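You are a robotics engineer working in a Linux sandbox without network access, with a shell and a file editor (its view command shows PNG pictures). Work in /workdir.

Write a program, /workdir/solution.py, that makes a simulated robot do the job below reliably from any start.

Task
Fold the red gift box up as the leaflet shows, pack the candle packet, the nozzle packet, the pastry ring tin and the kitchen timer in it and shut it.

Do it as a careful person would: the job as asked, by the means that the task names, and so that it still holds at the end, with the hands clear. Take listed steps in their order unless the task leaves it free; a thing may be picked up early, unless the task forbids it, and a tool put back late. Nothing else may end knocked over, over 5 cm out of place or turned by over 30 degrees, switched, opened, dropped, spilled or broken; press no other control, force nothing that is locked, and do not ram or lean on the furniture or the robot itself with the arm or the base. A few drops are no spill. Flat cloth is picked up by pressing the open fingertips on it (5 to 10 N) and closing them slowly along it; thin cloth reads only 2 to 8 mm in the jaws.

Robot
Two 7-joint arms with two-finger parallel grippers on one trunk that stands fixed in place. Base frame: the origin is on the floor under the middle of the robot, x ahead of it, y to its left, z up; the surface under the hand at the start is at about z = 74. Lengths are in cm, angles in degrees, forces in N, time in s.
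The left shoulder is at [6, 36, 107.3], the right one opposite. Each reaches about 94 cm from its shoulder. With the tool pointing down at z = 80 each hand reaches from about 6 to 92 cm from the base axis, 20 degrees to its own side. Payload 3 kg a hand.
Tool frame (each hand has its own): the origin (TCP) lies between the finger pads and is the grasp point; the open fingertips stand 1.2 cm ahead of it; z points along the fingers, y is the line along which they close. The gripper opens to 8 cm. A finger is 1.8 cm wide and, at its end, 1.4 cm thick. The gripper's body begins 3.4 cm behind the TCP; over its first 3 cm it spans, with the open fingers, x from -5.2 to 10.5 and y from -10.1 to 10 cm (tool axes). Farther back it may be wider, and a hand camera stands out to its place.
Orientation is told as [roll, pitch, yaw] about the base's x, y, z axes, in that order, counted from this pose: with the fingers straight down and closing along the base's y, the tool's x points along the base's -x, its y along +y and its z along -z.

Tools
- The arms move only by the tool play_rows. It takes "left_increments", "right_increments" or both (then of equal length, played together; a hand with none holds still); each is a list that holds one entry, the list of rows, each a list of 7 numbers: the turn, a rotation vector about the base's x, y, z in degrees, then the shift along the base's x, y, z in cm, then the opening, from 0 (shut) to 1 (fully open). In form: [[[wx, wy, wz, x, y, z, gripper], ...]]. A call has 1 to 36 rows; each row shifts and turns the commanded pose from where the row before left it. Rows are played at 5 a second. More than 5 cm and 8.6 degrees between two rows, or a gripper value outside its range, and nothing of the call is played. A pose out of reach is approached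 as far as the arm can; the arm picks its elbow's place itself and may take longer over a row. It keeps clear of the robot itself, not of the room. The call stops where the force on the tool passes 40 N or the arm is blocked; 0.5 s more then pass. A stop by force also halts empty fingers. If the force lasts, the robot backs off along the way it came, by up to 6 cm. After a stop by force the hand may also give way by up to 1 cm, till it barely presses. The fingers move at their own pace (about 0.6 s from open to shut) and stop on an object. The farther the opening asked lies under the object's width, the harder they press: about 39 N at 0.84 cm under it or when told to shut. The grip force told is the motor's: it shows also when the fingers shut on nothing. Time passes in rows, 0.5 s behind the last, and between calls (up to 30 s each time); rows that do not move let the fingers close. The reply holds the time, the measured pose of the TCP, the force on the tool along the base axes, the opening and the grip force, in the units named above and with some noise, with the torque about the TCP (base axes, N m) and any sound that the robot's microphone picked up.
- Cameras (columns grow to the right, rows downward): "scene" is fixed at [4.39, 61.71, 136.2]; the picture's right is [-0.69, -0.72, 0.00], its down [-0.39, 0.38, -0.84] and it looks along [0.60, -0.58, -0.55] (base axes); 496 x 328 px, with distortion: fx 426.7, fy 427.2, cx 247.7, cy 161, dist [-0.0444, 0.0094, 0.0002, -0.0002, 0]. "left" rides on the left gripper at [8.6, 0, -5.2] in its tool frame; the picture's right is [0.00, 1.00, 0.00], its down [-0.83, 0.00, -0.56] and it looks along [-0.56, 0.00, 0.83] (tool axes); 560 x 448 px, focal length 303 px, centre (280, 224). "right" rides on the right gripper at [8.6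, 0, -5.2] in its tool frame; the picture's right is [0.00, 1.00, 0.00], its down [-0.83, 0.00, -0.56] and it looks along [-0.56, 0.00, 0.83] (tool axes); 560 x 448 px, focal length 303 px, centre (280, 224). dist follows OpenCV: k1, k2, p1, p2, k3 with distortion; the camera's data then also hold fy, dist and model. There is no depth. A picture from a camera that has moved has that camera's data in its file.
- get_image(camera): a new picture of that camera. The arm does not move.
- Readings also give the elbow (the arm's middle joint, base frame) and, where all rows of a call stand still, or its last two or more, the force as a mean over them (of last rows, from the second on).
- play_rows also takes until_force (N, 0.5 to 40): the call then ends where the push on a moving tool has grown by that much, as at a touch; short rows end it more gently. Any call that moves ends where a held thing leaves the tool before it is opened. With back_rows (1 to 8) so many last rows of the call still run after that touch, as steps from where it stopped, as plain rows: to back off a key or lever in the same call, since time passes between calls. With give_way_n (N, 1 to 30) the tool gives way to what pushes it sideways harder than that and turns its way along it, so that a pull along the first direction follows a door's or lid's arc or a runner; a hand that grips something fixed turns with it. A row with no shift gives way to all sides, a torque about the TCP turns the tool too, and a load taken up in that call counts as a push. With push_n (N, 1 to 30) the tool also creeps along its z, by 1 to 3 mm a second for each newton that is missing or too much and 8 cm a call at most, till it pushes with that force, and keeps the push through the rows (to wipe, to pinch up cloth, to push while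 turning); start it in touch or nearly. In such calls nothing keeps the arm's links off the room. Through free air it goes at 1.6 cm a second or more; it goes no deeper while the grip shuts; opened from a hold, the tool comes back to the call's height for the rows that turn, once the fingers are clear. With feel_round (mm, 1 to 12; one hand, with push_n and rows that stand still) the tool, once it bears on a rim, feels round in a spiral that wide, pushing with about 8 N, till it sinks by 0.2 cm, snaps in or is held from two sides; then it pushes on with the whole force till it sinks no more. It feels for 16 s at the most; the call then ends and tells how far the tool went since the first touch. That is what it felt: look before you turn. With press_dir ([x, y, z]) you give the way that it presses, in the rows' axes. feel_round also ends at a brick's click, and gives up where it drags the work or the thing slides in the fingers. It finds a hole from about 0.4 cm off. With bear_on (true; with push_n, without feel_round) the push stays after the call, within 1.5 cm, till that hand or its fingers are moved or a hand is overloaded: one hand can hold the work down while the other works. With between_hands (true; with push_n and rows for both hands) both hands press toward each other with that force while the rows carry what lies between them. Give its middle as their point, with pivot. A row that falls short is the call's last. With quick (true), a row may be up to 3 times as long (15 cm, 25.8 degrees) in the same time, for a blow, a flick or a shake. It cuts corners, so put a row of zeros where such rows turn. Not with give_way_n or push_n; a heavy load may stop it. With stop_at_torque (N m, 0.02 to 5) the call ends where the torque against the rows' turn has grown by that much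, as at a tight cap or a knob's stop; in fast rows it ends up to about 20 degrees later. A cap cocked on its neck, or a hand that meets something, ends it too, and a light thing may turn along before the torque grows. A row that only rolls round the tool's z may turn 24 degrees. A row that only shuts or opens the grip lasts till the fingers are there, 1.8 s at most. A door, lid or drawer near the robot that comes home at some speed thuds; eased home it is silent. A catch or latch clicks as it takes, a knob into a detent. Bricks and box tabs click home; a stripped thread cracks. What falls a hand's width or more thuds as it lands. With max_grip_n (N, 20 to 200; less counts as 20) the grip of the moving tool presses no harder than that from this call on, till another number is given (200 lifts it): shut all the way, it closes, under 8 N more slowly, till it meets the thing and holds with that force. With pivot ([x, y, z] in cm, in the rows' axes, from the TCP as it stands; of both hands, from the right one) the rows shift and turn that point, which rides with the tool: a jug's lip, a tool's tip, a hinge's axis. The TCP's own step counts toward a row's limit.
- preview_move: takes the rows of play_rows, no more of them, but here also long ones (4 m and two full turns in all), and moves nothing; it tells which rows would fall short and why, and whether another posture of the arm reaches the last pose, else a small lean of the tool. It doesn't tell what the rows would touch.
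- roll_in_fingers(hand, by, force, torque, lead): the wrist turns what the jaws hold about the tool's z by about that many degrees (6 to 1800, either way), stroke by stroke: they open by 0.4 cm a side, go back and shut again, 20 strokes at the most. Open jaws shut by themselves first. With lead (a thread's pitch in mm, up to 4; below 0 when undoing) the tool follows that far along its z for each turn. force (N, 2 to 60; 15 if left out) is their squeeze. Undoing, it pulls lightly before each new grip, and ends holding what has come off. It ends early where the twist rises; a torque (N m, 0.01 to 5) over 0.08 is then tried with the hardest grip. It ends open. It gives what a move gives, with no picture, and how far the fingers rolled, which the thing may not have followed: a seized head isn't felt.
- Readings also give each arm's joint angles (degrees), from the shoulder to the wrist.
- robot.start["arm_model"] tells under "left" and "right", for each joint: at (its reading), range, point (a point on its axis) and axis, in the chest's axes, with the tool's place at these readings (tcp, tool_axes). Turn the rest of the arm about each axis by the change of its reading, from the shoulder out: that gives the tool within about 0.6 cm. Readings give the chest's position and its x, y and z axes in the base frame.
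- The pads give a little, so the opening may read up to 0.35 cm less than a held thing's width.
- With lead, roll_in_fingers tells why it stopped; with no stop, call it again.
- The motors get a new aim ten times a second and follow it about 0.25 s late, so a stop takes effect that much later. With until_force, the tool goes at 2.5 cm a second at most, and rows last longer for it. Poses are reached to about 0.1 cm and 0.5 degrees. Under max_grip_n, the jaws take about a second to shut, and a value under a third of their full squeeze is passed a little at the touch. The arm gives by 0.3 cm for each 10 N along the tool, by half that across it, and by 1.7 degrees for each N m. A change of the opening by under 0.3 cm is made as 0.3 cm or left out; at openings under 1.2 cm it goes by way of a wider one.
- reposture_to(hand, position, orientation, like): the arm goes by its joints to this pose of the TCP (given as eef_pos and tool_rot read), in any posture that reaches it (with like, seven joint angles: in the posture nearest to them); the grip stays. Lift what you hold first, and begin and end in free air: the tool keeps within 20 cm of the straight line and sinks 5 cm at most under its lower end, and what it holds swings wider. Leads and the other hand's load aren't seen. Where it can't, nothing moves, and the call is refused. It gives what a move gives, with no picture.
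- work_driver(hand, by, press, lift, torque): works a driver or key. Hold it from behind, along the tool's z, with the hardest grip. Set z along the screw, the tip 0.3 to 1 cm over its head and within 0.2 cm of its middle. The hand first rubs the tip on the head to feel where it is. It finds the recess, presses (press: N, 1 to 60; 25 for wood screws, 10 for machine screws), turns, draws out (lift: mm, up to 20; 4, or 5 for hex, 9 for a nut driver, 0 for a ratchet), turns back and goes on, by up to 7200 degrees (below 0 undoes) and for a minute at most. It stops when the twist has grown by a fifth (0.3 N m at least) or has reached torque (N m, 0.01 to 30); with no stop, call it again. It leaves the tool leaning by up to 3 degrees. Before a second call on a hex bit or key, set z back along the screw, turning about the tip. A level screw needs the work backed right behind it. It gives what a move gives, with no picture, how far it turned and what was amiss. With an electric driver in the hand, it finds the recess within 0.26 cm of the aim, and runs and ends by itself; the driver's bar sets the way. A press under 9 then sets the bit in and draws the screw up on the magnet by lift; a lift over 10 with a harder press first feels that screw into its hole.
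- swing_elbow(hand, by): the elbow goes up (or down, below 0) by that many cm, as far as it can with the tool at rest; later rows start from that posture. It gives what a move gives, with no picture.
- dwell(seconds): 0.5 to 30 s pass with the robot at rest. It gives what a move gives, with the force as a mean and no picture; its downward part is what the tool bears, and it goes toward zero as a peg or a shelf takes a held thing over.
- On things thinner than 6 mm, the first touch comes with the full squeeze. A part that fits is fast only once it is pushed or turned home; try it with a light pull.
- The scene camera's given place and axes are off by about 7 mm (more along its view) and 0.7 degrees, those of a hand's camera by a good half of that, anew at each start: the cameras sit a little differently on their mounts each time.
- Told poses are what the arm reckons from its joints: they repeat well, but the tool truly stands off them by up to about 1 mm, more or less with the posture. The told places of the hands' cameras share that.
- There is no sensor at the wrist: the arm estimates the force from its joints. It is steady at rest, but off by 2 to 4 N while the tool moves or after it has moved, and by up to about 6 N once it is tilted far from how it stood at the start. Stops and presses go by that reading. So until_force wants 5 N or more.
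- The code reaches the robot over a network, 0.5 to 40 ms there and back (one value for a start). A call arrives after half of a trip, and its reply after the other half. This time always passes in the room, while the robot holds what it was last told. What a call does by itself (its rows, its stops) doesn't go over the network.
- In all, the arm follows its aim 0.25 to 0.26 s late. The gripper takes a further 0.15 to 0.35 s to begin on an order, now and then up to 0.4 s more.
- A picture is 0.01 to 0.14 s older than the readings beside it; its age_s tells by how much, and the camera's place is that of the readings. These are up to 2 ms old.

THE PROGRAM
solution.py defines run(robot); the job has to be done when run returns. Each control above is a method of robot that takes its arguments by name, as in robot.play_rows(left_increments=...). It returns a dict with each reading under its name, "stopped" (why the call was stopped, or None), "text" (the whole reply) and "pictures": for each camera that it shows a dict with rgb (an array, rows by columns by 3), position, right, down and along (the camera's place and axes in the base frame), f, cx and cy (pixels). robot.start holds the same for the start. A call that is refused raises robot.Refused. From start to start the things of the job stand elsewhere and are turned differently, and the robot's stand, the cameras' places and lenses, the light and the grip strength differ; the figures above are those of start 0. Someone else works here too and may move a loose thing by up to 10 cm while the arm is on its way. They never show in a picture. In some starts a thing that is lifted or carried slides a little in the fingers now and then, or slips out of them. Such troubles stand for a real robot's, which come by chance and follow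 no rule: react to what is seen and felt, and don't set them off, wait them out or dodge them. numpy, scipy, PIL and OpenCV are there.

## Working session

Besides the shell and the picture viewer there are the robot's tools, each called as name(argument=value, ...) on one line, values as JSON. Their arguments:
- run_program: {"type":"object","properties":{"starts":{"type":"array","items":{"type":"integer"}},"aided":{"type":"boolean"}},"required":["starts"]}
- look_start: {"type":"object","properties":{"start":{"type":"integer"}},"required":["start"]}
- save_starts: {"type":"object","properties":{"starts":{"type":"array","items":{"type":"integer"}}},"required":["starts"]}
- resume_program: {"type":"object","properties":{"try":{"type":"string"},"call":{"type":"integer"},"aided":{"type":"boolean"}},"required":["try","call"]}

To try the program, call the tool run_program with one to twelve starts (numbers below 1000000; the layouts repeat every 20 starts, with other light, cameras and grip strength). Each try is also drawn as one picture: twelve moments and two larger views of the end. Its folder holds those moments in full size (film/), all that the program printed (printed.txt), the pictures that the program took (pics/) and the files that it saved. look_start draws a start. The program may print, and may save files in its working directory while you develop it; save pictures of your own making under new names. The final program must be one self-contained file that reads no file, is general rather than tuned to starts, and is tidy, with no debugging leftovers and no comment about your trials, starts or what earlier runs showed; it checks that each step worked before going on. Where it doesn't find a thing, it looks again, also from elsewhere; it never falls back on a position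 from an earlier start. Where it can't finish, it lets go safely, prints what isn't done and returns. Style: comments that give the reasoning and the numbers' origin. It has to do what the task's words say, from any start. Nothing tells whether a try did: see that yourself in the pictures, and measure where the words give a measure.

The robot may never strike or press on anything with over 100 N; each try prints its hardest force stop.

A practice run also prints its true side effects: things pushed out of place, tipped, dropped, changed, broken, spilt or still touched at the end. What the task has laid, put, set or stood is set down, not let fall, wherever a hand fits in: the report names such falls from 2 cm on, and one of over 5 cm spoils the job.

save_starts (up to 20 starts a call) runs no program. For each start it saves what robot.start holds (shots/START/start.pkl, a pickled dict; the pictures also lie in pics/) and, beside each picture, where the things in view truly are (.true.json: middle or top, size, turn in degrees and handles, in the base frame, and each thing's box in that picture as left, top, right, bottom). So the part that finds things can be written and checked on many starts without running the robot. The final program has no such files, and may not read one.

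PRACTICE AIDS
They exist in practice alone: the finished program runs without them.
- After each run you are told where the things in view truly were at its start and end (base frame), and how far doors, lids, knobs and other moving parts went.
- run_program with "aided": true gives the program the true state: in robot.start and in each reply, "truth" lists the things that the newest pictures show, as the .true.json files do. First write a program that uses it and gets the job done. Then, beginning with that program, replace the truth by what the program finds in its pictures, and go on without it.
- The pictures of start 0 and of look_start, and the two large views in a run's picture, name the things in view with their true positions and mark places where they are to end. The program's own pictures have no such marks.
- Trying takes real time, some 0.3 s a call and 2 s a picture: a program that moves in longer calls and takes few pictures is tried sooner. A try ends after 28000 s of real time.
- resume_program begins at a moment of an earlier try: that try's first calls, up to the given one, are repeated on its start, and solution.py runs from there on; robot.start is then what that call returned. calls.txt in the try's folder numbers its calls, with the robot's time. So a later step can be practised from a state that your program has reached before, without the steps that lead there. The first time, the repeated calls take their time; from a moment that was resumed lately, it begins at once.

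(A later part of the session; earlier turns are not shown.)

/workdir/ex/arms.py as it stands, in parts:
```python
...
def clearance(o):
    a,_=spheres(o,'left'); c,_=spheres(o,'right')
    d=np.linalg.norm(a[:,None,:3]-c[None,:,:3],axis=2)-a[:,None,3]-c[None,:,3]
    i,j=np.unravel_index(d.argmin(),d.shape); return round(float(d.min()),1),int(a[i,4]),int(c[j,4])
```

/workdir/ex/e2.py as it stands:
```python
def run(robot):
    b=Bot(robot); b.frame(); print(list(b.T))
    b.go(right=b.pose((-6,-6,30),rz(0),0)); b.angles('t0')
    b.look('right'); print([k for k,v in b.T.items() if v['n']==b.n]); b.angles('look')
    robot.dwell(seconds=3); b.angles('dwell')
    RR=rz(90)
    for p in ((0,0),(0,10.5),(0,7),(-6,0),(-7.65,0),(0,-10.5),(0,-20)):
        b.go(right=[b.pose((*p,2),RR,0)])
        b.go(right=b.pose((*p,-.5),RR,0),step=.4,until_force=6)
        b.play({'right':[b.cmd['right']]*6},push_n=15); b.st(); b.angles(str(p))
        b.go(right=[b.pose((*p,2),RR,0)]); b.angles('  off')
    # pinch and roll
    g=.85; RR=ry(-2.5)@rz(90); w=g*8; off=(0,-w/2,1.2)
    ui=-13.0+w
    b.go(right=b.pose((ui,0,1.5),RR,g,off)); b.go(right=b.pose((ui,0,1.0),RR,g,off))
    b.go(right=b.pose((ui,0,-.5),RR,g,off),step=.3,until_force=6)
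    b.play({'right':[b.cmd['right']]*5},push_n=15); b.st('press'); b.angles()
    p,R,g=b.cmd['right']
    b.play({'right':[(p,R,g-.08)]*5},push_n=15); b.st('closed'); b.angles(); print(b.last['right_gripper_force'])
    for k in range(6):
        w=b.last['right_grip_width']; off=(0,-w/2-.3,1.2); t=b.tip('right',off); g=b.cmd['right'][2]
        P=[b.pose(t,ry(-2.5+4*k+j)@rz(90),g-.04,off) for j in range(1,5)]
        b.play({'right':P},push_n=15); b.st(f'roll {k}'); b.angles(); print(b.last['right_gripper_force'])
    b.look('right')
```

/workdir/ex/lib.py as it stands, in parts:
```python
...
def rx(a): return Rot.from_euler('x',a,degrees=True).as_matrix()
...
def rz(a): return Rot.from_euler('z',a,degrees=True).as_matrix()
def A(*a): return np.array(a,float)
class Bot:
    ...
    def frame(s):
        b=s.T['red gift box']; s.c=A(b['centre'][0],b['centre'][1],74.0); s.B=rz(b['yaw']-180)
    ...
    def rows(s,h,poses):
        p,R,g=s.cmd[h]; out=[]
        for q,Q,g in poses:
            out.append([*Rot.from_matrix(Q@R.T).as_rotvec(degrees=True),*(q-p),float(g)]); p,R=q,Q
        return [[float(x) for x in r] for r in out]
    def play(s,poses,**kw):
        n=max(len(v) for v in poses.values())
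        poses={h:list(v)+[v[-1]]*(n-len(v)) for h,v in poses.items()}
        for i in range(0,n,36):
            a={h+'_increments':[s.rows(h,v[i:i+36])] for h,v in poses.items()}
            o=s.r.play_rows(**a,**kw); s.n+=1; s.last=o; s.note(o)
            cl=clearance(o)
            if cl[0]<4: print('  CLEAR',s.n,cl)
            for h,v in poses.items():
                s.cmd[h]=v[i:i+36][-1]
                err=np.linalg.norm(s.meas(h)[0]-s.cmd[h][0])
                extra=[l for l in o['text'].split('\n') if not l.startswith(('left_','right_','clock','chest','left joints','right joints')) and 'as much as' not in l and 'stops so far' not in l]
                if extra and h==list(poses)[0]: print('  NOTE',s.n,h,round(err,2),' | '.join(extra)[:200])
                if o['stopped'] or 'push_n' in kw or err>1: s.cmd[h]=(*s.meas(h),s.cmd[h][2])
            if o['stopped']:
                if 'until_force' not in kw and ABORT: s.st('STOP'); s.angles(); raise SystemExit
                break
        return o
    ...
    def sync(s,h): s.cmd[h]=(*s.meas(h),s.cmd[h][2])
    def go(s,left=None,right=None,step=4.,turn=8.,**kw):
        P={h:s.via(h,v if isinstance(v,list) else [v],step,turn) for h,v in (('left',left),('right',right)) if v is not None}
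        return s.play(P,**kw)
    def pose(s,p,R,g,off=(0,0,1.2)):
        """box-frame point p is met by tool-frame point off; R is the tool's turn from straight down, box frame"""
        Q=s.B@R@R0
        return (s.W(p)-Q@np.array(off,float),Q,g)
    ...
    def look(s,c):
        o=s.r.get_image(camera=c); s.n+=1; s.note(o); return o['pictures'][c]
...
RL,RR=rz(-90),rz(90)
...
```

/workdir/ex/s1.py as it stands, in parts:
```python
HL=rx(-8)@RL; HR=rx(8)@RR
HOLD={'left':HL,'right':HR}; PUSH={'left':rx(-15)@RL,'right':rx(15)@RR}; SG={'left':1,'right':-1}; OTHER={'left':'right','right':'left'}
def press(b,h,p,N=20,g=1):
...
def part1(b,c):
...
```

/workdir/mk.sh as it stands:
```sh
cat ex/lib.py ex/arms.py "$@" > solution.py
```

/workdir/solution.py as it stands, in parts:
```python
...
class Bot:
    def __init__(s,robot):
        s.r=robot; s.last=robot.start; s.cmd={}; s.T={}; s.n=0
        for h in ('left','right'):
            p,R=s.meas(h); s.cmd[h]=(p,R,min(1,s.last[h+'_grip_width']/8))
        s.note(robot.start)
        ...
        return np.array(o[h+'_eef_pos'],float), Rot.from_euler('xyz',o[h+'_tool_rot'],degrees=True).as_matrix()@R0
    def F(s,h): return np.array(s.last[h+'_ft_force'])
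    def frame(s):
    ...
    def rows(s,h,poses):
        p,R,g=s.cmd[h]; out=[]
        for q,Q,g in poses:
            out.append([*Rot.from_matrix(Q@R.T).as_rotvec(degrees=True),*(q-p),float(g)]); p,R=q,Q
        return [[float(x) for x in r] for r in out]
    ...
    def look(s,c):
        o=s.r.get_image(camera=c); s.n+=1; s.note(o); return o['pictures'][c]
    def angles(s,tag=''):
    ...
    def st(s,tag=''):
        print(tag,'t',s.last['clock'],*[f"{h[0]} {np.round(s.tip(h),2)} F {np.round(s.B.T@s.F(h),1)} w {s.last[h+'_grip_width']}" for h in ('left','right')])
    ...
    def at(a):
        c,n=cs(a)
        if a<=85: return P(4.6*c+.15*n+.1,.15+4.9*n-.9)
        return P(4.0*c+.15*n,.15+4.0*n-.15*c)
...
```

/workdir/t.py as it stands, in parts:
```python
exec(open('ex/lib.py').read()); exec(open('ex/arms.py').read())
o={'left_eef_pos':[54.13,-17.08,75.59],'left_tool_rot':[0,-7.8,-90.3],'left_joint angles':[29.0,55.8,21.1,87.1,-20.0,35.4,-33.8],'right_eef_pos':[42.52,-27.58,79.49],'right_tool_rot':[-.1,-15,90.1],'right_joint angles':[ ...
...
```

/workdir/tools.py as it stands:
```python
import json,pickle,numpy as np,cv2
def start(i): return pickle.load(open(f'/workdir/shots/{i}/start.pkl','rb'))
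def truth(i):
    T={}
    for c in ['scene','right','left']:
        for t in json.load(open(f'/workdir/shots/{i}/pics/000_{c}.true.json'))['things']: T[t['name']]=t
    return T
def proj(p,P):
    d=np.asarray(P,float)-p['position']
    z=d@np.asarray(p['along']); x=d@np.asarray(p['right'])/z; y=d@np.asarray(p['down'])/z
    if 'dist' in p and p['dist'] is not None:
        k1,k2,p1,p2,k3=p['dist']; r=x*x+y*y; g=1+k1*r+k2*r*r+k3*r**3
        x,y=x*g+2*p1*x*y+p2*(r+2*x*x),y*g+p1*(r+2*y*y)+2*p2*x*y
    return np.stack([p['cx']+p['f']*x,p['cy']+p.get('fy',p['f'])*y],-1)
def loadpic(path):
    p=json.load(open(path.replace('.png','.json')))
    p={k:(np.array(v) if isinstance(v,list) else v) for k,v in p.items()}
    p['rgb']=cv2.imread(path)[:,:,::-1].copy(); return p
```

```bash
cd /workdir && cat runs/024*/printed.txt; cat runs/024*/solution.py | tail -25; python -c "
import cv2
a=cv2.imread('shots/16/pics/000_right.png');print(a.shape)
"; ls runs/007*/pics runs/008*/pics runs/003*/pics
```

```text
start (8.1, 5, 5) ([24.5, 34.5, 20.3, 111.9, -19.6, 36.9, -32.9], [26.89, 23.3, 129.01]) ([7.4, 12.9, 1.6, 147.4, -1.1, 19.8, -80.1], [20.9, -33.81, 136.29])
right-5 (11.5, 8, 8) ([24.4, 34.5, 20.3, 112.0, -19.5, 36.7, -32.8], [26.91, 23.42, 129.01]) ([-62.3, 34.0, 63.5, 142.6, -58.6, 36.0, -40.1], [22.22, -50.91, 131.38])
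    []
right-7 (11.5, 8, 8) ([24.4, 34.5, 20.3, 112.0, -19.5, 36.7, -32.8], [26.91, 23.42, 129.01]) ([-72.8, 54.0, 74.1, 140.8, -75.4, 53.6, -31.9], [21.5, -59.39, 124.1])
    []
left-5 (11.6, 8, 8) ([-4.5, 49.7, 52.7, 109.0, -53.2, 49.7, -13.4], [33.81, 31.61, 123.91]) ([-72.8, 53.9, 74.1, 140.7, -75.3, 53.5, -32.0], [21.49, -59.29, 124.1])
    []
left-7 (11.5, 8, 8) ([-14.8, 66.2, 68.6, 107.2, -71.7, 64.1, -6.4], [37.09, 36.29, 117.3]) ([-72.7, 53.9, 74.1, 140.7, -75.3, 53.6, -32.0], [21.6, -59.32, 124.11])
    []
near (4.7, 8, 8) ([-3.3, 67.4, 66.8, 111.7, -74.9, 61.1, 9.8], [36.8, 30.21, 116.41]) ([-63.9, 56.7, 68.8, 138.1, -79.6, 52.1, -26.1], [25.3, -57.8, 122.2])
  CLEAR 4 (2.7, 6, 5)
far (2.7, 6, 5) ([4.7, 75.2, 64.1, 81.6, -69.6, 67.6, -11.3], [36.79, 26.0, 111.91]) ([-53.1, 64.6, 65.1, 113.0, -73.0, 58.6, -40.9], [30.02, -55.49, 117.68])
ear (19.4, 8, 8) ([-18.1, 67.2, 66.3, 110.4, -73.9, 61.1, -6.9], [37.3, 38.29, 116.5]) ([-86.7, 47.8, 73.0, 159.7, -87.7, 44.8, -24.8], [15.29, -60.48, 126.79])
near (4.6, 8, 8) ([-3.6, 68.0, 67.3, 111.6, -75.4, 61.8, 9.8], [36.88, 30.3, 116.22]) ([-63.3, 56.0, 68.5, 138.0, -79.2, 51.5, -25.9], [25.41, -57.48, 122.4])
  CLEAR 8 (2.6, 6, 5)
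far (2.6, 6, 5) ([4.7, 75.5, 64.3, 81.2, -69.9, 67.9, -11.4], [36.82, 26.0, 111.8]) ([-52.8, 64.5, 64.9, 112.8, -72.9, 58.5, -40.8], [30.11, -55.4, 117.79])
ear (19.3, 8, 8) ([-17.8, 66.9, 66.0, 110.1, -73.6, 60.8, -7.1], [37.2, 38.1, 116.6]) ([-86.0, 47.6, 72.6, 159.4, -87.6, 44.6, -24.6], [15.6, -60.39, 126.79])
    side2(b,h,-1,154); release(b,o,9)
    b.go(left=b.pose((0,22,14),HL,.75))
    carry(b,'right',-1,c)
    b.go(right=b.pose((10,-10,9),PUSH['right'],0)); b.go(left=b.pose((3,4,8),HL,.75))
    press(b,'left',(3,4.0),g=.75); lift_side(b,'right',1)
    release(b,'left',7); b.go(left=b.pose((0,17,7),HL,1)); press(b,'left',(0,17))
    side2(b,'right',1,158)
    ear(b,'right',1,-1,150,RR); ear(b,'right',-1,-1,156,RR)
    b.go(right=b.pose((0,-18,8),HR,1)); press(b,'right',(0,-18)); release(b,'left',8)
    b.go(left=b.pose((0,16.3,8),RL,0))
    ear(b,'left',1,1,150,RL); ear(b,'left',-1,1,156,RL)
def run(robot):
    global ABORT; ABORT=False
    b=Bot(robot); b.B=np.eye(3); b.c=A(50,-21,78)
    def pr(t): print(t,clearance(b.last),*[(b.last[h+'_joint angles'],b.last[h+'_elbow']) for h in ('left','right')])
    b.go(left=b.pose((0,14,3),RL,0),right=b.pose((0,-8,3),RR,1)); pr('start')
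    for h in ('right','left'):
        for by in (-5,-7):
            b.last=robot.swing_elbow(hand=h,by=by); pr(h+str(by)); print('   ',[l for l in b.last['text'].split('\n') if not l.startswith(('left_','right_','clock','chest'))])
    b.sync('left'); b.sync('right')
    for k in range(2):
        b.go(left=b.pose((-13,7,0),RL,0),right=b.pose((0,-4,0),RR,1),step=1); pr('near')
        b.go(left=b.pose((0,14,3),RL,0),right=b.pose((0,-8,3),RR,1))
        b.go(left=b.pose((3,4,0),RL,0),right=b.pose((14,-7,0),RR,1),step=1); pr('far')
        b.go(left=b.pose((0,17,0),RL,0),right=b.pose((-12,-10,0),RR,1),step=1); pr('ear')
(448, 560, 3)
runs/003_start1/pics:
000_left.json
000_left.png
000_right.json
000_right.png
000_scene.json
000_scene.png
002_right.json
002_right.png
053_right.json
053_right.png

runs/007_start9/pics:
000_left.json
000_left.png
000_right.json
000_right.png
000_scene.json
000_scene.png
002_left.json
002_left.png
003_right.json
003_right.png

runs/008_start16/pics:
000_left.json
000_left.png
000_right.json
000_right.png
000_scene.json
000_scene.png
002_left.json
002_left.png
003_right.json
003_right.png
```

View /workdir/v/all_right0.png

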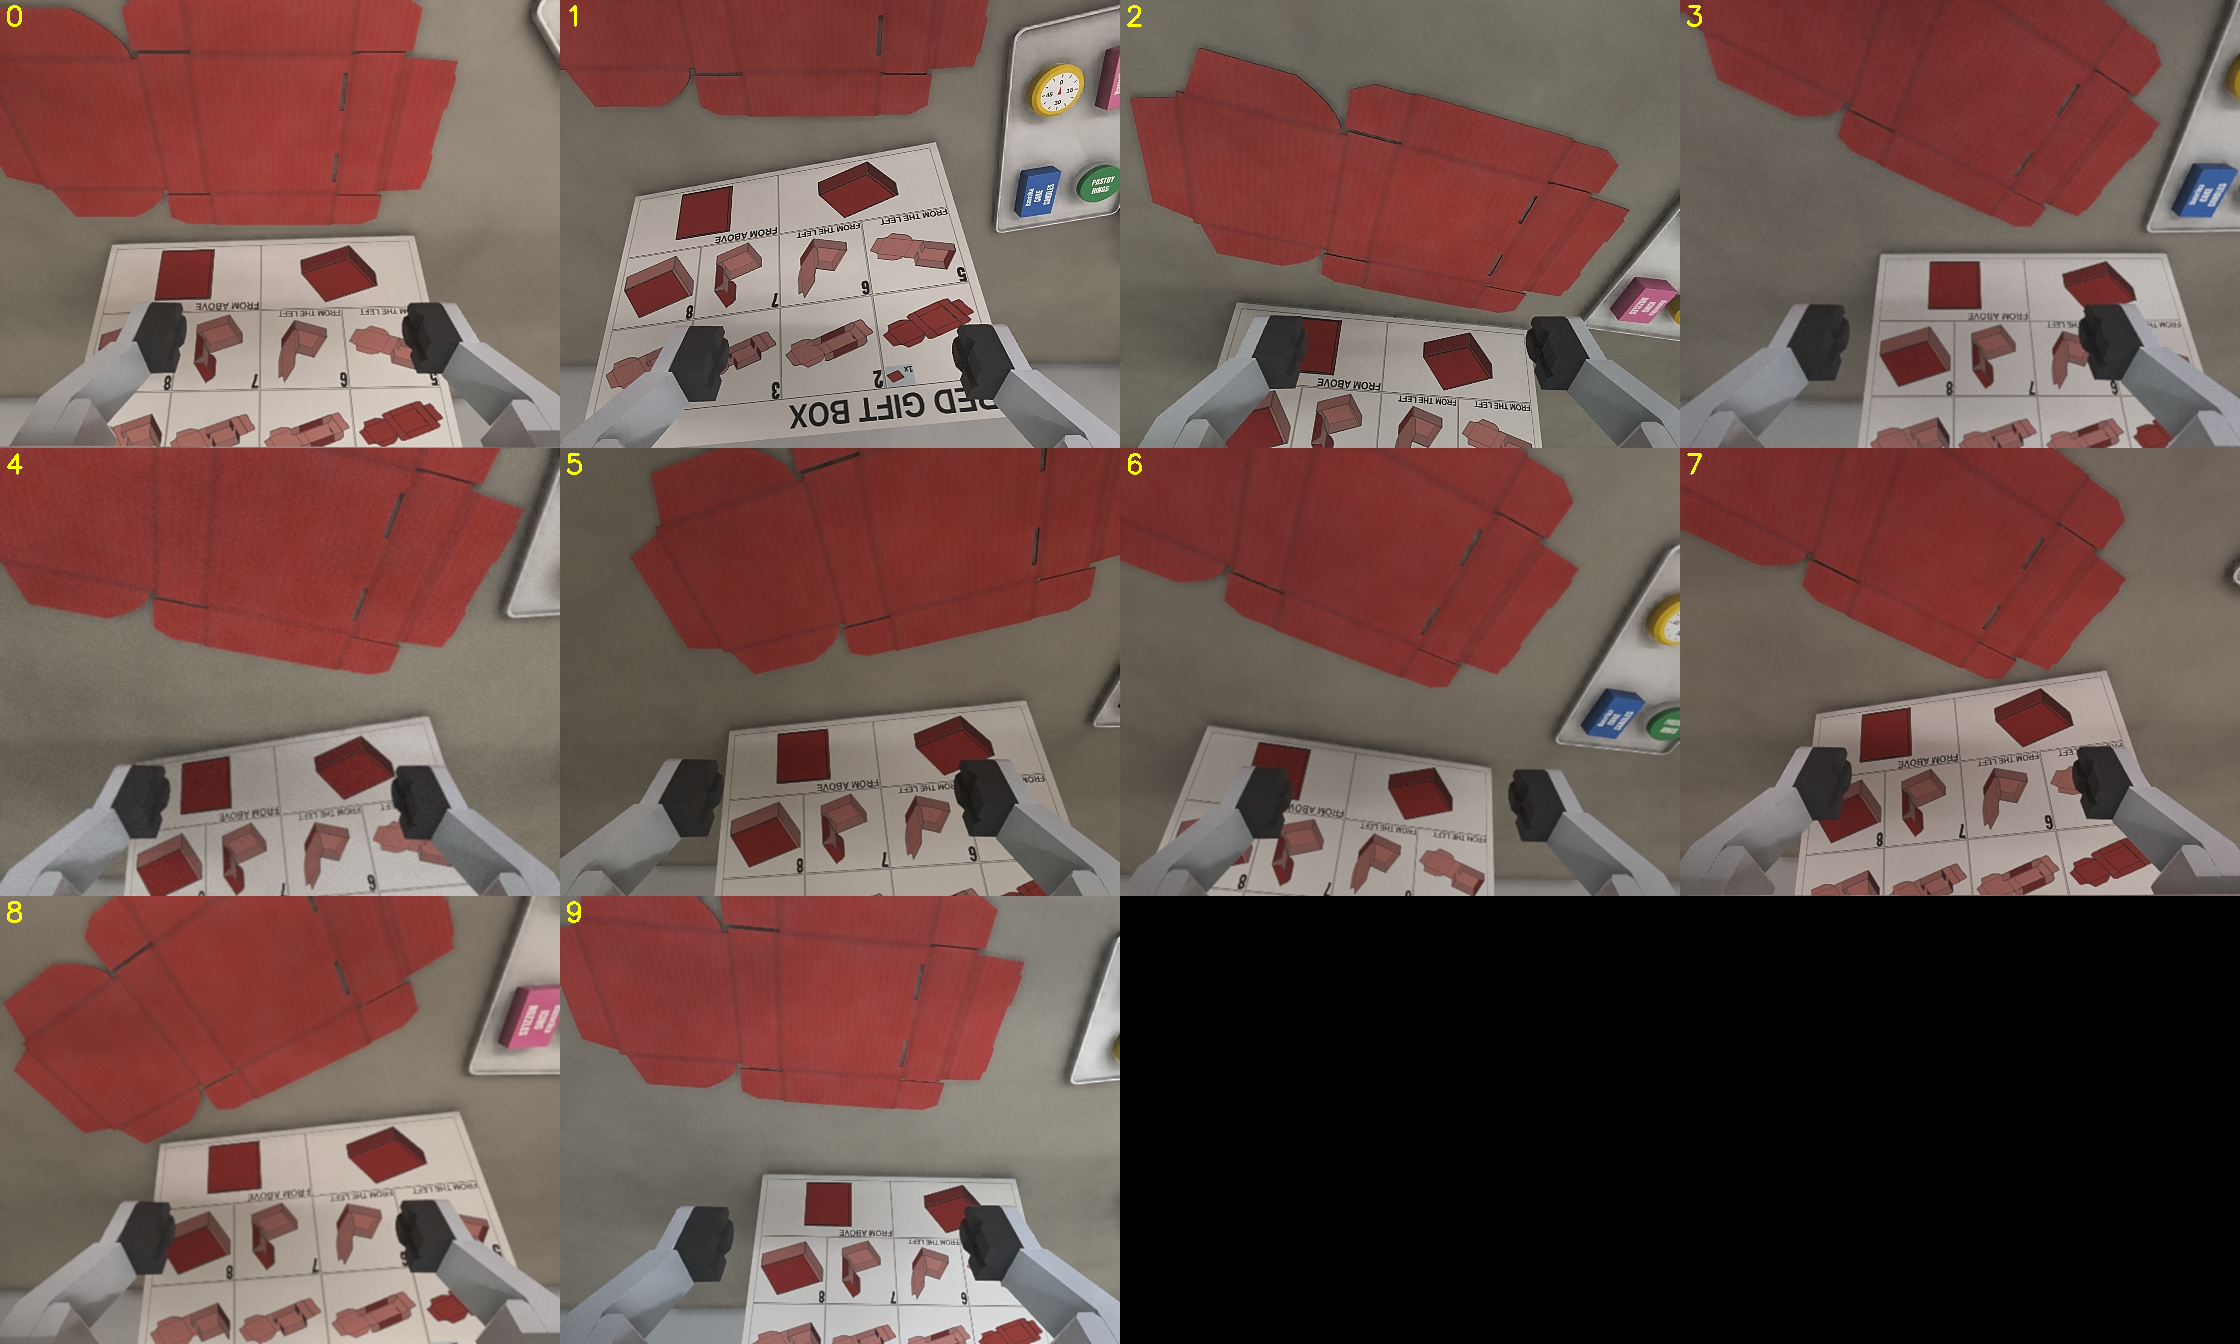

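```bash
cd /workdir && python -c "
from tools import *
s=start(9)
for h in ('left','right'):
    m=s['arm_model'][h]
    print(h,type(m)); print(m)
print(s['left_joint angles'],s['right_joint angles'],s['left_eef_pos'],s['right_eef_pos'],s['chest position'],s['chest axes'])
for i in range(20):
    s=start(i); print(i,s['left_eef_pos'],s['right_eef_pos'],s['right_tool_rot'],s['left_joint angles'][:3],s['right_joint angles'][:3])
"; cat runs/024*/calls.txt | cut -c1-200
```

```text
left <class 'dict'>
{'at': [9.71, -5.09, 7.51, 139.1, 0.94, 45.98, 16.58], 'range': [[-164.0, 164.0], [-99.0, 99.0], [-164.0, 164.0], [6.0, 174.0], [-164.0, 164.0], [-33.0, 179.0], [-209.0, 119.0]], 'point': [[6.0, 36.0, 0.0], [6.0, 36.0, 0.0], [3.24, 36.47, 31.48], [11.09, 34.04, 32.2], [43.0, 24.42, 11.43], [43.0, 24.42, 11.43], [51.43, 21.91, 0.72]], 'axis': [[0.0, 0.0, -1.0], [0.1686, 0.9857, 0.0], [0.0874, -0.015, -0.9961], [0.2955, 0.9553, 0.0116], [-0.6889, 0.2047, 0.6953], [0.2846, 0.9586, -0.0002], [0.0006, 0.0, 1.0]], 'slides': [False, False, False, False, False, False, False], 'tcp': [51.43, 21.91, -9.28], 'tool_axes': [[-1.0, -0.0008, 0.0006], [-0.0008, 1.0, 0.0], [-0.0006, 0.0, -1.0]]}
right <class 'dict'>
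{'at': [11.35, -12.91, 7.12, 135.71, 1.89, 57.11, 17.22], 'range': [[-164.0, 164.0], [-99.0, 99.0], [-164.0, 164.0], [6.0, 174.0], [-164.0, 164.0], [-33.0, 179.0], [-209.0, 119.0]], 'point': [[6.0, -36.0, 0.0], [6.0, -36.0, 0.0], [-0.92, -37.39, 30.8], [6.7, -34.82, 32.63], [41.69, -23.66, 18.71], [41.69, -23.66, 18.71], [50.1, -21.04, 8.01]], 'axis': [[0.0, 0.0, 1.0], [-0.1967, 0.9805, 0.0], [-0.2191, -0.044, 0.9747], [-0.3137, 0.9491, -0.0277], [0.802, 0.2493, -0.5428], [-0.2968, 0.9549, 0.0], [0.0002, 0.0, -1.0]], 'slides': [False, False, False, False, False, False, False], 'tcp': [50.1, -21.04, -1.99], 'tool_axes': [[-1.0, -0.0008, -0.0002], [-0.0008, 1.0, 0.0], [0.0002, 0.0, -1.0]]}
[9.7, -5.1, 7.5, 139.1, 0.9, 46.0, 16.6] [11.3, -12.9, 7.1, 135.7, 1.9, 57.1, 17.2] [51.41, 21.94, 98.03] [50.09, -21.03, 105.31] [-0.0, 0.01, 107.3] [[1.0, 0.0004, 0.0], [-0.0004, 1.0, 0.0], [0.0, 0.0, 1.0]]
0 [56.3, 39.19, 102.88] [67.68, -12.66, 101.93] [0.0, 0.1, 0.0] [-3.0, -4.6, -0.6] [17.0, 21.9, 4.3]
1 [61.76, 25.38, 107.33] [58.9, -18.03, 107.14] [0.0, 0.0, 0.1] [6.1, 3.5, 4.8] [14.3, 1.9, 4.5]
2 [47.46, 34.72, 107.73] [50.08, -16.26, 97.23] [0.0, 0.1, 0.1] [1.5, -23.4, 0.3] [19.7, -3.1, 4.4]
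3 [59.54, 14.42, 107.38] [59.73, -29.37, 103.43] [0.0, 0.0, 0.0] [17.8, 5.0, 4.3] [5.4, 1.1, 1.7]
4 [50.52, 26.69, 99.49] [50.24, -14.38, 98.6] [0.0, 0.0, 0.0] [5.9, -10.0, 5.9] [21.7, -3.0, 4.3]
5 [54.31, 25.39, 101.36] [56.85, -27.38, 101.13] [-0.1, 0.0, 0.2] [7.3, -5.0, 5.0] [5.0, -1.3, 4.6]
6 [51.57, 19.42, 103.36] [60.03, -23.47, 99.59] [0.0, -0.1, 0.0] [14.8, -8.1, 5.1] [8.2, 6.0, 4.9]
7 [49.59, 25.83, 102.15] [51.89, -18.44, 102.53] [0.1, 0.0, -0.1] [6.1, -13.7, 6.9] [15.3, -6.5, 5.5]
8 [59.07, 31.86, 97.69] [53.67, -18.24, 103.29] [0.0, 0.0, 0.1] [4.9, 4.2, -0.4] [15.4, -4.2, 4.9]
9 [51.41, 21.94, 98.03] [50.09, -21.03, 105.31] [0.0, 0.0, 0.1] [9.7, -5.1, 7.5] [11.3, -12.9, 7.1]
10 [62.44, 19.56, 105.32] [62.08, -30.47, 98.32] [0.0, 0.0, 0.0] [11.2, 7.8, 5.3] [5.5, 8.5, 0.1]
11 [48.18, 5.72, 102.11] [52.66, -36.67, 102.37] [0.0, 0.0, 0.0] [30.5, -1.6, 5.1] [-0.9, -10.5, 0.1]
12 [56.4, 17.78, 97.39] [56.48, -37.67, 104.53] [0.0, 0.0, 0.0] [12.0, 5.1, 8.0] [-2.7, -5.6, 0.8]
13 [57.78, 18.12, 105.99] [46.4, -21.99, 102.47] [0.0, 0.0, 0.1] [13.6, 0.7, 5.4] [10.9, -17.6, 8.1]
14 [49.23, 19.46, 106.1] [58.4, -31.63, 104.24] [0.0, 0.1, 0.0] [13.4, -14.0, 7.3] [3.3, -1.9, 1.4]
15 [50.42, 44.66, 106.68] [40.54, -6.43, 106.99] [0.0, 0.0, 0.0] [-10.8, -16.0, -0.3] [31.0, -16.0, 9.0]
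16 [46.65, 26.54, 108.21] [61.57, -24.0, 102.45] [0.0, 0.0, 0.1] [5.1, -23.3, 7.5] [7.6, 6.2, 4.7]
17 [53.17, 8.86, 100.48] [53.48, -36.63, 99.29] [0.0, -0.1, 0.1] [22.0, 3.8, 8.0] [-1.4, -6.5, 0.6]
18 [51.93, 26.2, 103.12] [50.11, -14.43, 99.49] [0.0, -0.1, 0.0] [6.3, -10.6, 5.6] [21.3, -4.0, 4.7]
19 [50.23, 31.65, 107.08] [66.24, -17.32, 99.37] [0.0, 0.0, 0.0] [2.3, -17.6, 3.1] [12.7, 18.5, 4.9]
1 3.0 s play_rows
2 5.2 s swing_elbow
3 6.4 s swing_elbow
4 7.9 s swing_elbow
5 9.0 s swing_elbow
6 12.7 s play_rows
7 14.1 s play_rows
8 17.6 s play_rows
9 23.5 s play_rows
10 27.4 s play_rows
11 28.7 s play_rows
12 32.2 s play_rows
13 38.1 s play_rows
```

```bash
cd /workdir && cat > fake.py <<'EOF'
"""kinematic stand-in for the robot: reach, joint limits and arm clearance of a program, without physics"""
import numpy as np, sys, tools
from scipy.spatial.transform import Rotation as Rot
R0=np.diag([-1.,1,-1])
exec(open('/workdir/ex/arms.py').read())
def rod(a,t):
    K=np.array([[0,-a[2],a[1]],[a[2],0,-a[0]],[-a[1],a[0],0]]); return np.eye(3)+np.sin(t)*K+(1-np.cos(t))*K@K
class Arm:
    def __init__(s,m):
        s.at=np.array(m['at']); s.q=s.at.copy(); s.P=np.array(m['point'])+[0,0,107.3]; s.a=np.array(m['axis']); s.a/=np.linalg.norm(s.a,axis=1)[:,None]
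        s.t=np.array(m['tcp'])+[0,0,107.3]; s.R=Rot.from_matrix(np.array(m['tool_axes']).T).as_matrix(); s.rg=np.array(m['range'])
    def fk(s,q):
        R=np.eye(3); t=np.zeros(3); P=[];Ax=[]
        for i in range(7):
            P.append(R@s.P[i]+t); Ax.append(R@s.a[i]); Q=rod(s.a[i],np.radians(q[i]-s.at[i])); t=t+R@(s.P[i]-Q@s.P[i]); R=R@Q
        p=R@s.t+t; P=np.array(P); Ax=np.array(Ax)
        return p,R@s.R,np.vstack([np.cross(Ax,p-P).T/30,Ax.T]),P,Ax
    def ik(s,p,R,it=12):
        for k in range(it):
            a,Q,J,_,_=s.fk(s.q); e=np.r_[(p-a)/30,Rot.from_matrix(R@Q.T).as_rotvec()]
            if np.linalg.norm(e)<3e-4: break
            e*=min(1,.08/np.linalg.norm(e)); free=np.ones(7)
            for _ in range(3):
                Jf=J*free; d=np.degrees(Jf.T@np.linalg.solve(Jf@Jf.T+1e-4*np.eye(6),e)); bad=(s.q+d<s.rg[:,0])|(s.q+d>s.rg[:,1])
                if not (bad&(free>0)).any(): break
                free[bad]=0
            s.q=np.clip(s.q+d,*s.rg.T)
        return np.linalg.norm(e[:3])*30+np.linalg.norm(e[3:])*20
    def elbow(s): return s.fk(s.q)[3][3]
    def swing(s,by,out):
        p,R,*_=s.fk(s.q); z=s.elbow()[2]+by
        for k in range(400):
            _,_,J,P,Ax=s.fk(s.q); n=np.linalg.svd(J)[2][-1]; v=np.cross(Ax[:3],P[3]-P[:3]).T@n[:3]
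            if v[1]*out*by>0: n=-n
            s.q=s.q+n*1.0; s.ik(p,R)
            if (s.elbow()[2]-z)*np.sign(by)>0: break
class Fake:
    class Refused(Exception): pass
    def __init__(s,i,quiet=True):
        s.st=tools.start(i); s.arm={h:Arm(s.st['arm_model'][h]) for h in ('left','right')}; s.g={h:1. for h in s.arm}; s.t=0; s.n=0; s.worst=(99,); s.log=[]
        s.truth=list(tools.truth(i).values()); s.cmd={h:a.fk(a.q)[:2] for h,a in s.arm.items()}
        s.start=dict(s.st,**s.reply()); s.start['pictures']=s.st['pictures']
    def reply(s,stop=None):
        o={'clock':round(s.t,1),'stopped':stop,'text':'','truth':s.truth if s.n==0 else None,'pictures':{'left':None,'right':None,'scene':None}}
        for h,a in s.arm.items():
            p,R,_,P,_=a.fk(a.q); o.update({h+'_eef_pos':list(p),h+'_tool_rot':list(Rot.from_matrix(R@R0).as_euler('xyz',degrees=True)),h+'_ft_force':[0,0,0],h+'_torque':[0,0,0],h+'_grip_width':8*s.g[h],h+'_gripper_force':0,h+'_joint angles':np.round(a.q,1).tolist(),h+'_elbow':np.round(P[3],1).tolist()})
        return o
    def play_rows(s,left_increments=None,right_increments=None,until_force=None,**kw):
        s.n+=1; rows={h:v[0] for h,v in (('left',left_increments),('right',right_increments)) if v}; stop=None; worst=(99,); err={h:0 for h in rows}
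        for i in range(len(list(rows.values())[0])):
            for h,v in rows.items():
                r=np.array(v[i]); p,R=s.cmd[h]
                assert np.linalg.norm(r[3:6])<=5.001 and np.linalg.norm(r[:3])<=8.601 and 0<=r[6]<=1,(s.n,r)
                p,R=p+r[3:6],Rot.from_rotvec(r[:3],degrees=True).as_matrix()@R; s.g[h]=r[6]
                if until_force and (p+R[:,2]*1.2)[2]<74.2: stop='force'
                s.cmd[h]=(p,R); err[h]=max(err[h],s.arm[h].ik(p,R))
            s.t+=.2; worst=min(worst,clearance(s.reply()))
            if stop: break
        s.t+=.5; s.log.append((s.n,worst,err,{h:float(np.min(np.minimum(a.q-a.rg[:,0],a.rg[:,1]-a.q))) for h,a in s.arm.items()}))
        return s.reply(stop)
    def swing_elbow(s,hand,by):
        s.n+=1; s.arm[hand].swing(by,1 if hand=='left' else -1); return s.reply()
    def dwell(s,seconds): s.n+=1; s.t+=seconds; return s.reply()
    def get_image(s,camera): s.n+=1; return s.reply()
    def report(s,lim=3):
        for n,w,e,m in s.log:
            if w[0]<lim or max(e.values())>.3 or min(m.values())<2: print('  call',n,'clear',w,'short',{h[0]:round(v,1) for h,v in e.items()},'limit',{h[0]:round(v) for h,v in m.items()})
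        print('calls',s.n,'time',round(s.t))
if __name__=='__main__':
    G={}; exec(open(sys.argv[1]).read(),G)
    for i in map(int,sys.argv[2:]):
        f=Fake(i); print('== start',i); G['run'](f); f.report()
EOF
python fake.py runs/024_start9/solution.py 9 | cut -c1-220
```

```text
== start 9
  NOTE 1 left 0.0 
start (8.2, 5, 5) ([24.3, 34.5, 20.4, 111.9, -19.2, 36.8, -33.1], [26.9, 23.4, 129.0]) ([7.8, 12.8, 1.1, 147.5, -0.7, 19.7, -80.4], [20.9, -33.8, 136.3])
right-5 (11.6, 8, 8) ([24.3, 34.5, 20.4, 111.9, -19.2, 36.8, -33.1], [26.9, 23.4, 129.0]) ([-63.1, 34.6, 64.2, 142.6, -59.3, 36.5, -40.0], [22.1, -51.3, 131.3])
    ['']
right-7 (11.6, 8, 8) ([24.3, 34.5, 20.4, 111.9, -19.2, 36.8, -33.1], [26.9, 23.4, 129.0]) ([-72.8, 53.6, 74.1, 140.8, -75.2, 53.2, -32.3], [21.5, -59.2, 124.2])
    ['']
left-5 (11.6, 8, 8) ([-4.5, 49.8, 52.7, 108.8, -52.7, 49.8, -13.8], [33.8, 31.6, 123.9]) ([-72.8, 53.6, 74.1, 140.8, -75.2, 53.2, -32.3], [21.5, -59.2, 124.2])
    ['']
left-7 (11.6, 8, 8) ([-15.4, 67.7, 69.8, 107.0, -72.7, 65.4, -6.3], [37.3, 36.6, 116.7]) ([-72.8, 53.6, 74.1, 140.8, -75.2, 53.2, -32.3], [21.5, -59.2, 124.2])
    ['']
  NOTE 2 left 0.01 
near (4.8, 8, 8) ([-4.1, 68.9, 68.0, 111.9, -76.7, 62.7, 10.4], [37.1, 30.5, 115.8]) ([-63.4, 56.3, 68.6, 138.0, -79.3, 52.0, -25.7], [25.4, -57.6, 122.3])
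  NOTE 3 left 0.01 
  CLEAR 4 (2.6, 6, 5)
  NOTE 4 left 0.01 
far (2.6, 6, 5) ([4.0, 76.5, 65.7, 81.7, -71.9, 68.8, -10.6], [36.9, 26.3, 111.4]) ([-52.7, 64.1, 64.7, 112.8, -72.7, 58.4, -40.7], [30.1, -55.3, 117.9])
  NOTE 5 left 0.01 
ear (19.5, 8, 8) ([-18.7, 68.2, 67.1, 110.6, -75.5, 62.1, -6.2], [37.4, 38.6, 116.1]) ([-86.3, 47.1, 72.8, 159.6, -87.2, 44.5, -24.7], [15.5, -60.3, 127.0])
  NOTE 6 left 0.01 
near (4.8, 8, 8) ([-4.0, 68.8, 68.0, 111.9, -76.7, 62.7, 10.4], [37.1, 30.5, 115.8]) ([-63.2, 55.9, 68.4, 138.0, -79.1, 51.6, -25.7], [25.4, -57.4, 122.5])
  NOTE 7 left 0.01 
  CLEAR 8 (2.6, 6, 5)
  NOTE 8 left 0.01 
far (2.6, 6, 5) ([4.0, 76.4, 65.7, 81.7, -71.9, 68.8, -10.6], [36.9, 26.3, 111.4]) ([-52.5, 63.8, 64.5, 112.8, -72.4, 58.2, -40.8], [30.1, -55.2, 118.0])
  NOTE 9 left 0.01 
ear (19.5, 8, 8) ([-18.7, 68.1, 67.1, 110.6, -75.4, 62.0, -6.2], [37.3, 38.6, 116.1]) ([-86.1, 46.6, 72.7, 159.6, -86.9, 44.0, -24.8], [15.5, -60.1, 127.2])
  call 8 clear (2.6, 6, 5) short {'l': np.float64(0.0), 'r': np.float64(0.0)} limit {'l': 23, 'r': 35}
  call 12 clear (2.6, 6, 5) short {'l': np.float64(0.0), 'r': np.float64(0.0)} limit {'l': 23, 'r': 35}
calls 13 time 32
```

```bash
cd /workdir && python -c "
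from tools import *
for i in range(20):
    T=truth(i); b=T['red gift box']; t=T.get('white goods tray'); l=T.get('red gift box leaflet'); 
    o=[k for k in T if not k.startswith('red gift') and k not in('white goods tray','candle packet','nozzle packet','pastry ring tin','kitchen timer')]
    print(i,b['centre'][:2],b['yaw'],'tray',t and (t['centre'][:2],t['yaw']),'leaf',l and {k:v for k,v in l.items() if k in('centre','size','yaw')},[(k,T[k].get('centre')) for k in o])
"; cat lay.py
```

```text
0 [69.5, -14.2] 180.0 tray ([60.2, 25.0], 140.0) leaf None []
1 [47.3, -21.1] -179.0 tray ([62.1, 11.8], 102.0) leaf {'centre': [76.4, -24.2, 87.3], 'size': [42.0, 19.3, 26.5], 'yaw': -79.0} [('blue t-shirt', [71.5, 34.9, 76.8])]
2 [60.6, -11.2] 165.0 tray None leaf None []
3 [58.9, -26.4] 152.0 tray None leaf None []
4 [47.5, -12.7] 168.0 tray ([44.6, 21.4], -176.0) leaf None []
5 [53.0, -16.0] -165.0 tray ([65.6, 17.0], 91.0) leaf None []
6 [57.9, -25.4] 156.0 tray None leaf None []
7 [51.3, -19.2] 151.0 tray ([51.5, 27.0], -26.0) leaf None []
8 [50.4, -20.4] -152.0 tray ([47.9, 13.2], -90.0) leaf {'centre': [79.4, -13.8, 87.3], 'size': [42.0, 19.3, 26.5], 'yaw': -83.0} [('blue t-shirt', [71.5, 39.9, 76.8])]
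9 [51.3, -20.3] 175.0 tray ([50.0, 21.2], -173.0) leaf None []
10 [58.5, -26.3] -170.0 tray None leaf None []
11 [55.1, -35.5] -169.0 tray ([50.9, 2.2], -20.0) leaf None []
12 [58.6, -24.3] 144.0 tray ([58.2, 8.6], 71.0) leaf None []
13 [57.9, -27.3] -149.0 tray ([63.6, 2.2], -109.0) leaf None []
14 [49.8, -23.8] -158.0 tray ([50.5, 8.3], 81.0) leaf {'centre': [81.0, -18.8, 87.3], 'size': [42.0, 19.3, 26.5], 'yaw': -79.0} []
15 [52.4, -11.1] -179.0 tray ([52.5, 32.4], 159.0) leaf None []
16 [61.2, -16.7] -179.0 tray None leaf {'centre': [90.4, -26.7, 87.3], 'size': [42.0, 19.3, 26.5], 'yaw': -86.0} []
17 [52.0, -30.2] 166.0 tray ([57.9, 3.1], -90.0) leaf None []
18 [43.2, -17.0] 180.0 tray None leaf {'centre': [77.0, -9.8, 87.3], 'size': [42.0, 19.3, 26.5], 'yaw': -95.0} []
19 [53.6, -20.8] -160.0 tray None leaf {'centre': [84.8, -21.6, 87.3], 'size': [42.0, 19.3, 26.5], 'yaw': -85.0} []
from tools import *
for i in range(20):
    T=truth(i); s=start(i)
    b=T.get('red gift box'); t=T.get('white goods tray')
    oth=[k for k in T if not k.startswith('red gift') and k not in('white goods tray','candle packet','nozzle packet','pastry ring tin','kitchen timer')]
    print(i,b and (b['centre'][:2],round((b['yaw'])%360-180)),t and (t['centre'][:2],t['yaw']),[(k,T[k].get('centre'),T[k].get('yaw')) for k in oth],np.round(s['left_eef_pos']),np.round(s['right_eef_pos']))
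s=start(0); print(s['arm_model']['left'])
```

```bash
cd /workdir && cat > scan.py <<'EOF'
from fake import *
exec(open('ex/lib.py').read())
import itertools
def setup(sl,sr):
    f=Fake(9)
    for h,p,R,by in (('left',A(50,-5,86),RL,sl),('right',A(50,-30,86),RR,sr)):
        move(f,h,p,R@R0)
        if by: f.arm[h].swing(by,1 if h=='left' else -1)
    return f
def move(f,h,p,R):
    a=f.arm[h]; p0,Q,*_=a.fk(a.q); sl=Slerp([0,1],Rot.from_matrix([Q,R]))
    for k in np.linspace(0,1,12)[1:]: e=a.ik(p0+(p-p0)*k,sl(k).as_matrix())
    return e
def case(f,c,yaw,L,Rr):
    q={h:a.q.copy() for h,a in f.arm.items()}; B=rz(yaw); e=0
    for h,(p,R) in (('left',L),('right',Rr)):
        Q=B@R@R0; e=max(e,move(f,h,A(*c,74)+B@A(*p)-1.2*Q[:,2],Q))
    cl=clearance(f.reply())
    for h in q: f.arm[h].q=q[h]
    return cl[0] if e<.3 else np.nan
if __name__=='__main__':
  for sl,sr in ((0,-12),(-6,-12),(-12,-12),(-12,-6),(-12,-18),(-18,-18)):
    f=setup(sl,sr)
    for lean in (0,6,12):
        l=lambda a:rx(-a)@RL; r=lambda a:rx(a)@RR
        out=[]
        for c in ((43,-21),(52,-21),(57,-25),(50,-32),(50,-12)):
            out.append([case(f,c,0,((3,4,.3),l(lean*.66)),((14.5,-7,0),r(lean))),case(f,c,0,((0,17,.3),l(lean*.66)),((3,-1,3),r(lean))),case(f,c,0,((-14.5,7,0),l(lean)),((0,-4,.3),r(lean*.66)))])
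        print(sl,sr,lean,*[np.array(o) for o in out])
EOF
python scan.py
```

```text
0 -12 0 [4.  8.3 5.6] [2.2 8.3 5.6] [0.5 8.3 4.2] [0.5 8.3 3.7] [4.  8.3 5.6]
0 -12 6 [5.3 9.7 6.8] [5.3 9.7 6.8] [3.6 9.7 6.8] [3.5 9.7 6.8] [5.3 9.7 6.8]
0 -12 12 [ 6.6 11.1  7.9] [ 6.6 11.1  7.9] [ 6.5 11.1  7.9] [ 6.3 11.1  7.9] [ 6.6 11.1  7.9]
-6 -12 0 [4.  8.3 5.6] [2.3 8.3 5.6] [0.4 8.3 4.2] [0.5 8.3 3.7] [4.  8.3 5.6]
-6 -12 6 [5.3 9.7 6.8] [5.3 9.7 6.8] [3.6 9.7 6.8] [3.5 9.7 6.8] [5.3 9.7 6.8]
-6 -12 12 [ 6.6 11.1  7.9] [ 6.6 11.1  7.9] [ 6.6 11.1  7.9] [ 6.2 11.1  7.9] [ 6.6 11.1  7.9]
-12 -12 0 [4.  8.3 5.6] [2.2 8.3 5.6] [0.5 8.3 4.2] [0.5 8.3 3.7] [4.  8.3 5.6]
-12 -12 6 [5.3 9.7 6.8] [5.3 9.7 6.8] [3.6 9.7 6.8] [3.5 9.7 6.8] [5.3 9.7 6.8]
-12 -12 12 [ 6.6 11.1  7.9] [ 6.6 11.1  7.9] [ 6.5 11.1  7.9] [ 6.2 11.1  7.9] [ 6.6 11.1  7.9]
-12 -6 0 [3.4 8.3 5.6] [1.6 8.3 5.4] [-0.1  8.3  3.5] [-0.2  8.3  3.1] [3.5 8.3 5.6]
-12 -6 6 [5.3 9.7 6.8] [4.5 9.7 6.8] [2.9 9.7 6.7] [2.7 9.7 6.1] [5.3 9.7 6.8]
-12 -6 12 [ 6.6 11.1  7.9] [ 6.6 11.1  7.9] [ 5.7 11.1  7.9] [ 5.4 11.1  7.9] [ 6.6 11.1  7.9]
-12 -18 0 [4.  8.3 5.6] [2.6 8.3 5.6] [0.9 8.3 4.5] [0.8 8.3 3.8] [4.  8.3 5.6]
-12 -18 6 [5.3 9.7 6.8] [5.3 9.7 6.8] [4.  9.7 6.8] [3.9 9.7 6.8] [5.3 9.7 6.8]
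-12 -18 12 [ 6.6 11.1  7.9] [ 6.6 11.1  7.9] [ 6.6 11.1  7.9] [ 6.6 11.1  7.9] [ 6.6 11.1  7.9]
-18 -18 0 [4.  8.3 5.6] [2.6 8.3 5.6] [0.8 8.3 4.5] [0.8 8.3 3.7] [4.  8.3 5.6]
-18 -18 6 [5.3 9.7 6.8] [5.3 9.7 6.8] [4.  9.7 6.8] [3.8 9.7 6.8] [5.3 9.7 6.8]
-18 -18 12 [ 6.6 11.1  7.9] [ 6.6 11.1  7.9] [ 6.6 11.1  7.9] [ 6.6 11.1  7.9] [ 6.6 11.1  7.9]
```

```bash
cd /workdir && sed -i 's/rx(-15)@RL/rx(-12)@RL/; s/rx(15)@RR/rx(12)@RR/' ex/s1.py && sed -i "s/if extra and h==list(poses)\[0\]/if any(extra) and h==list(poses)[0]/" ex/lib.py && cat > ex/r1.py <<'EOF'
def prep(b):
    b.frame()
    b.go(left=b.pose((-14,12,32),rz(0),1),right=b.pose((-14,-14,32),rz(0),1)); b.look('left'); b.look('right')
    b.go(left=(A(50,0,92),RL@R0,1),right=(A(50,-30,92),RR@R0,1))
    b.last=b.r.swing_elbow(hand='right',by=-12); b.n+=1; b.sync('right')
def run(robot):
    b=Bot(robot); prep(b)
    part1(b,(53,-21))
EOF
sh mk.sh ex/s1.py ex/r1.py && python fake.py solution.py 9 | cut -c1-160 | grep -v '#'
```

```text
== start 9
top z=-0.32 t 22.1 l [-11.85   6.12   3.45] F [0. 0. 0.] w 0.0 r [ 0.   -4.    0.05] F [0. 0. 0.] w 8.0Traceback (most recent call last):
  File "/workdir/fake.py", line 72, in <module>
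    f=Fake(i); print('== start',i); G['run'](f); f.report()
                                    ~~~~~~~~^^^
  File "<string>", line 200, in run
  File "<string>", line 185, in part1
  File "<string>", line 63, in go
  File "<string>", line 38, in play
  File "/workdir/fake.py", line 53, in play_rows
    assert np.linalg.norm(r[3:6])<=5.001 and np.linalg.norm(r[:3])<=8.601 and 0<=r[6]<=1,(s.n,r)
           ^^^^^^^^^^^^^^^^^^^^^^^^^^^^^^^^^^^^^^^^^^^^^^^^^^^^^^^^^^^^^^^^^^^^^^^^^^^^^
AssertionError: (34, array([ 2.  , -0.  , -0.  ,  2.94, -1.71, -0.  , -0.  ]))
```

```bash
cd /workdir && sed -i 's/\*(q-p),float(g)\]/*(q-p),float(np.clip(g,0,1))]/' ex/lib.py && sh mk.sh ex/s1.py ex/r1.py && python fake.py solution.py 9 | cut -c1-160 | grep -v '#'
```

```text
== start 9
top z=-0.32 t 22.1 l [-11.85   6.12   3.45] F [0. 0. 0.] w 0.0 r [ 0.   -4.    0.05] F [0. 0. 0.] w 8.0
top z=-0.32 t 75.1 l [3.   4.   0.04] F [0. 0. 0.] w 6.0 r [11.85 -6.12  3.45] F [0. 0. 0.] w 0.0
calls 77 time 162
```

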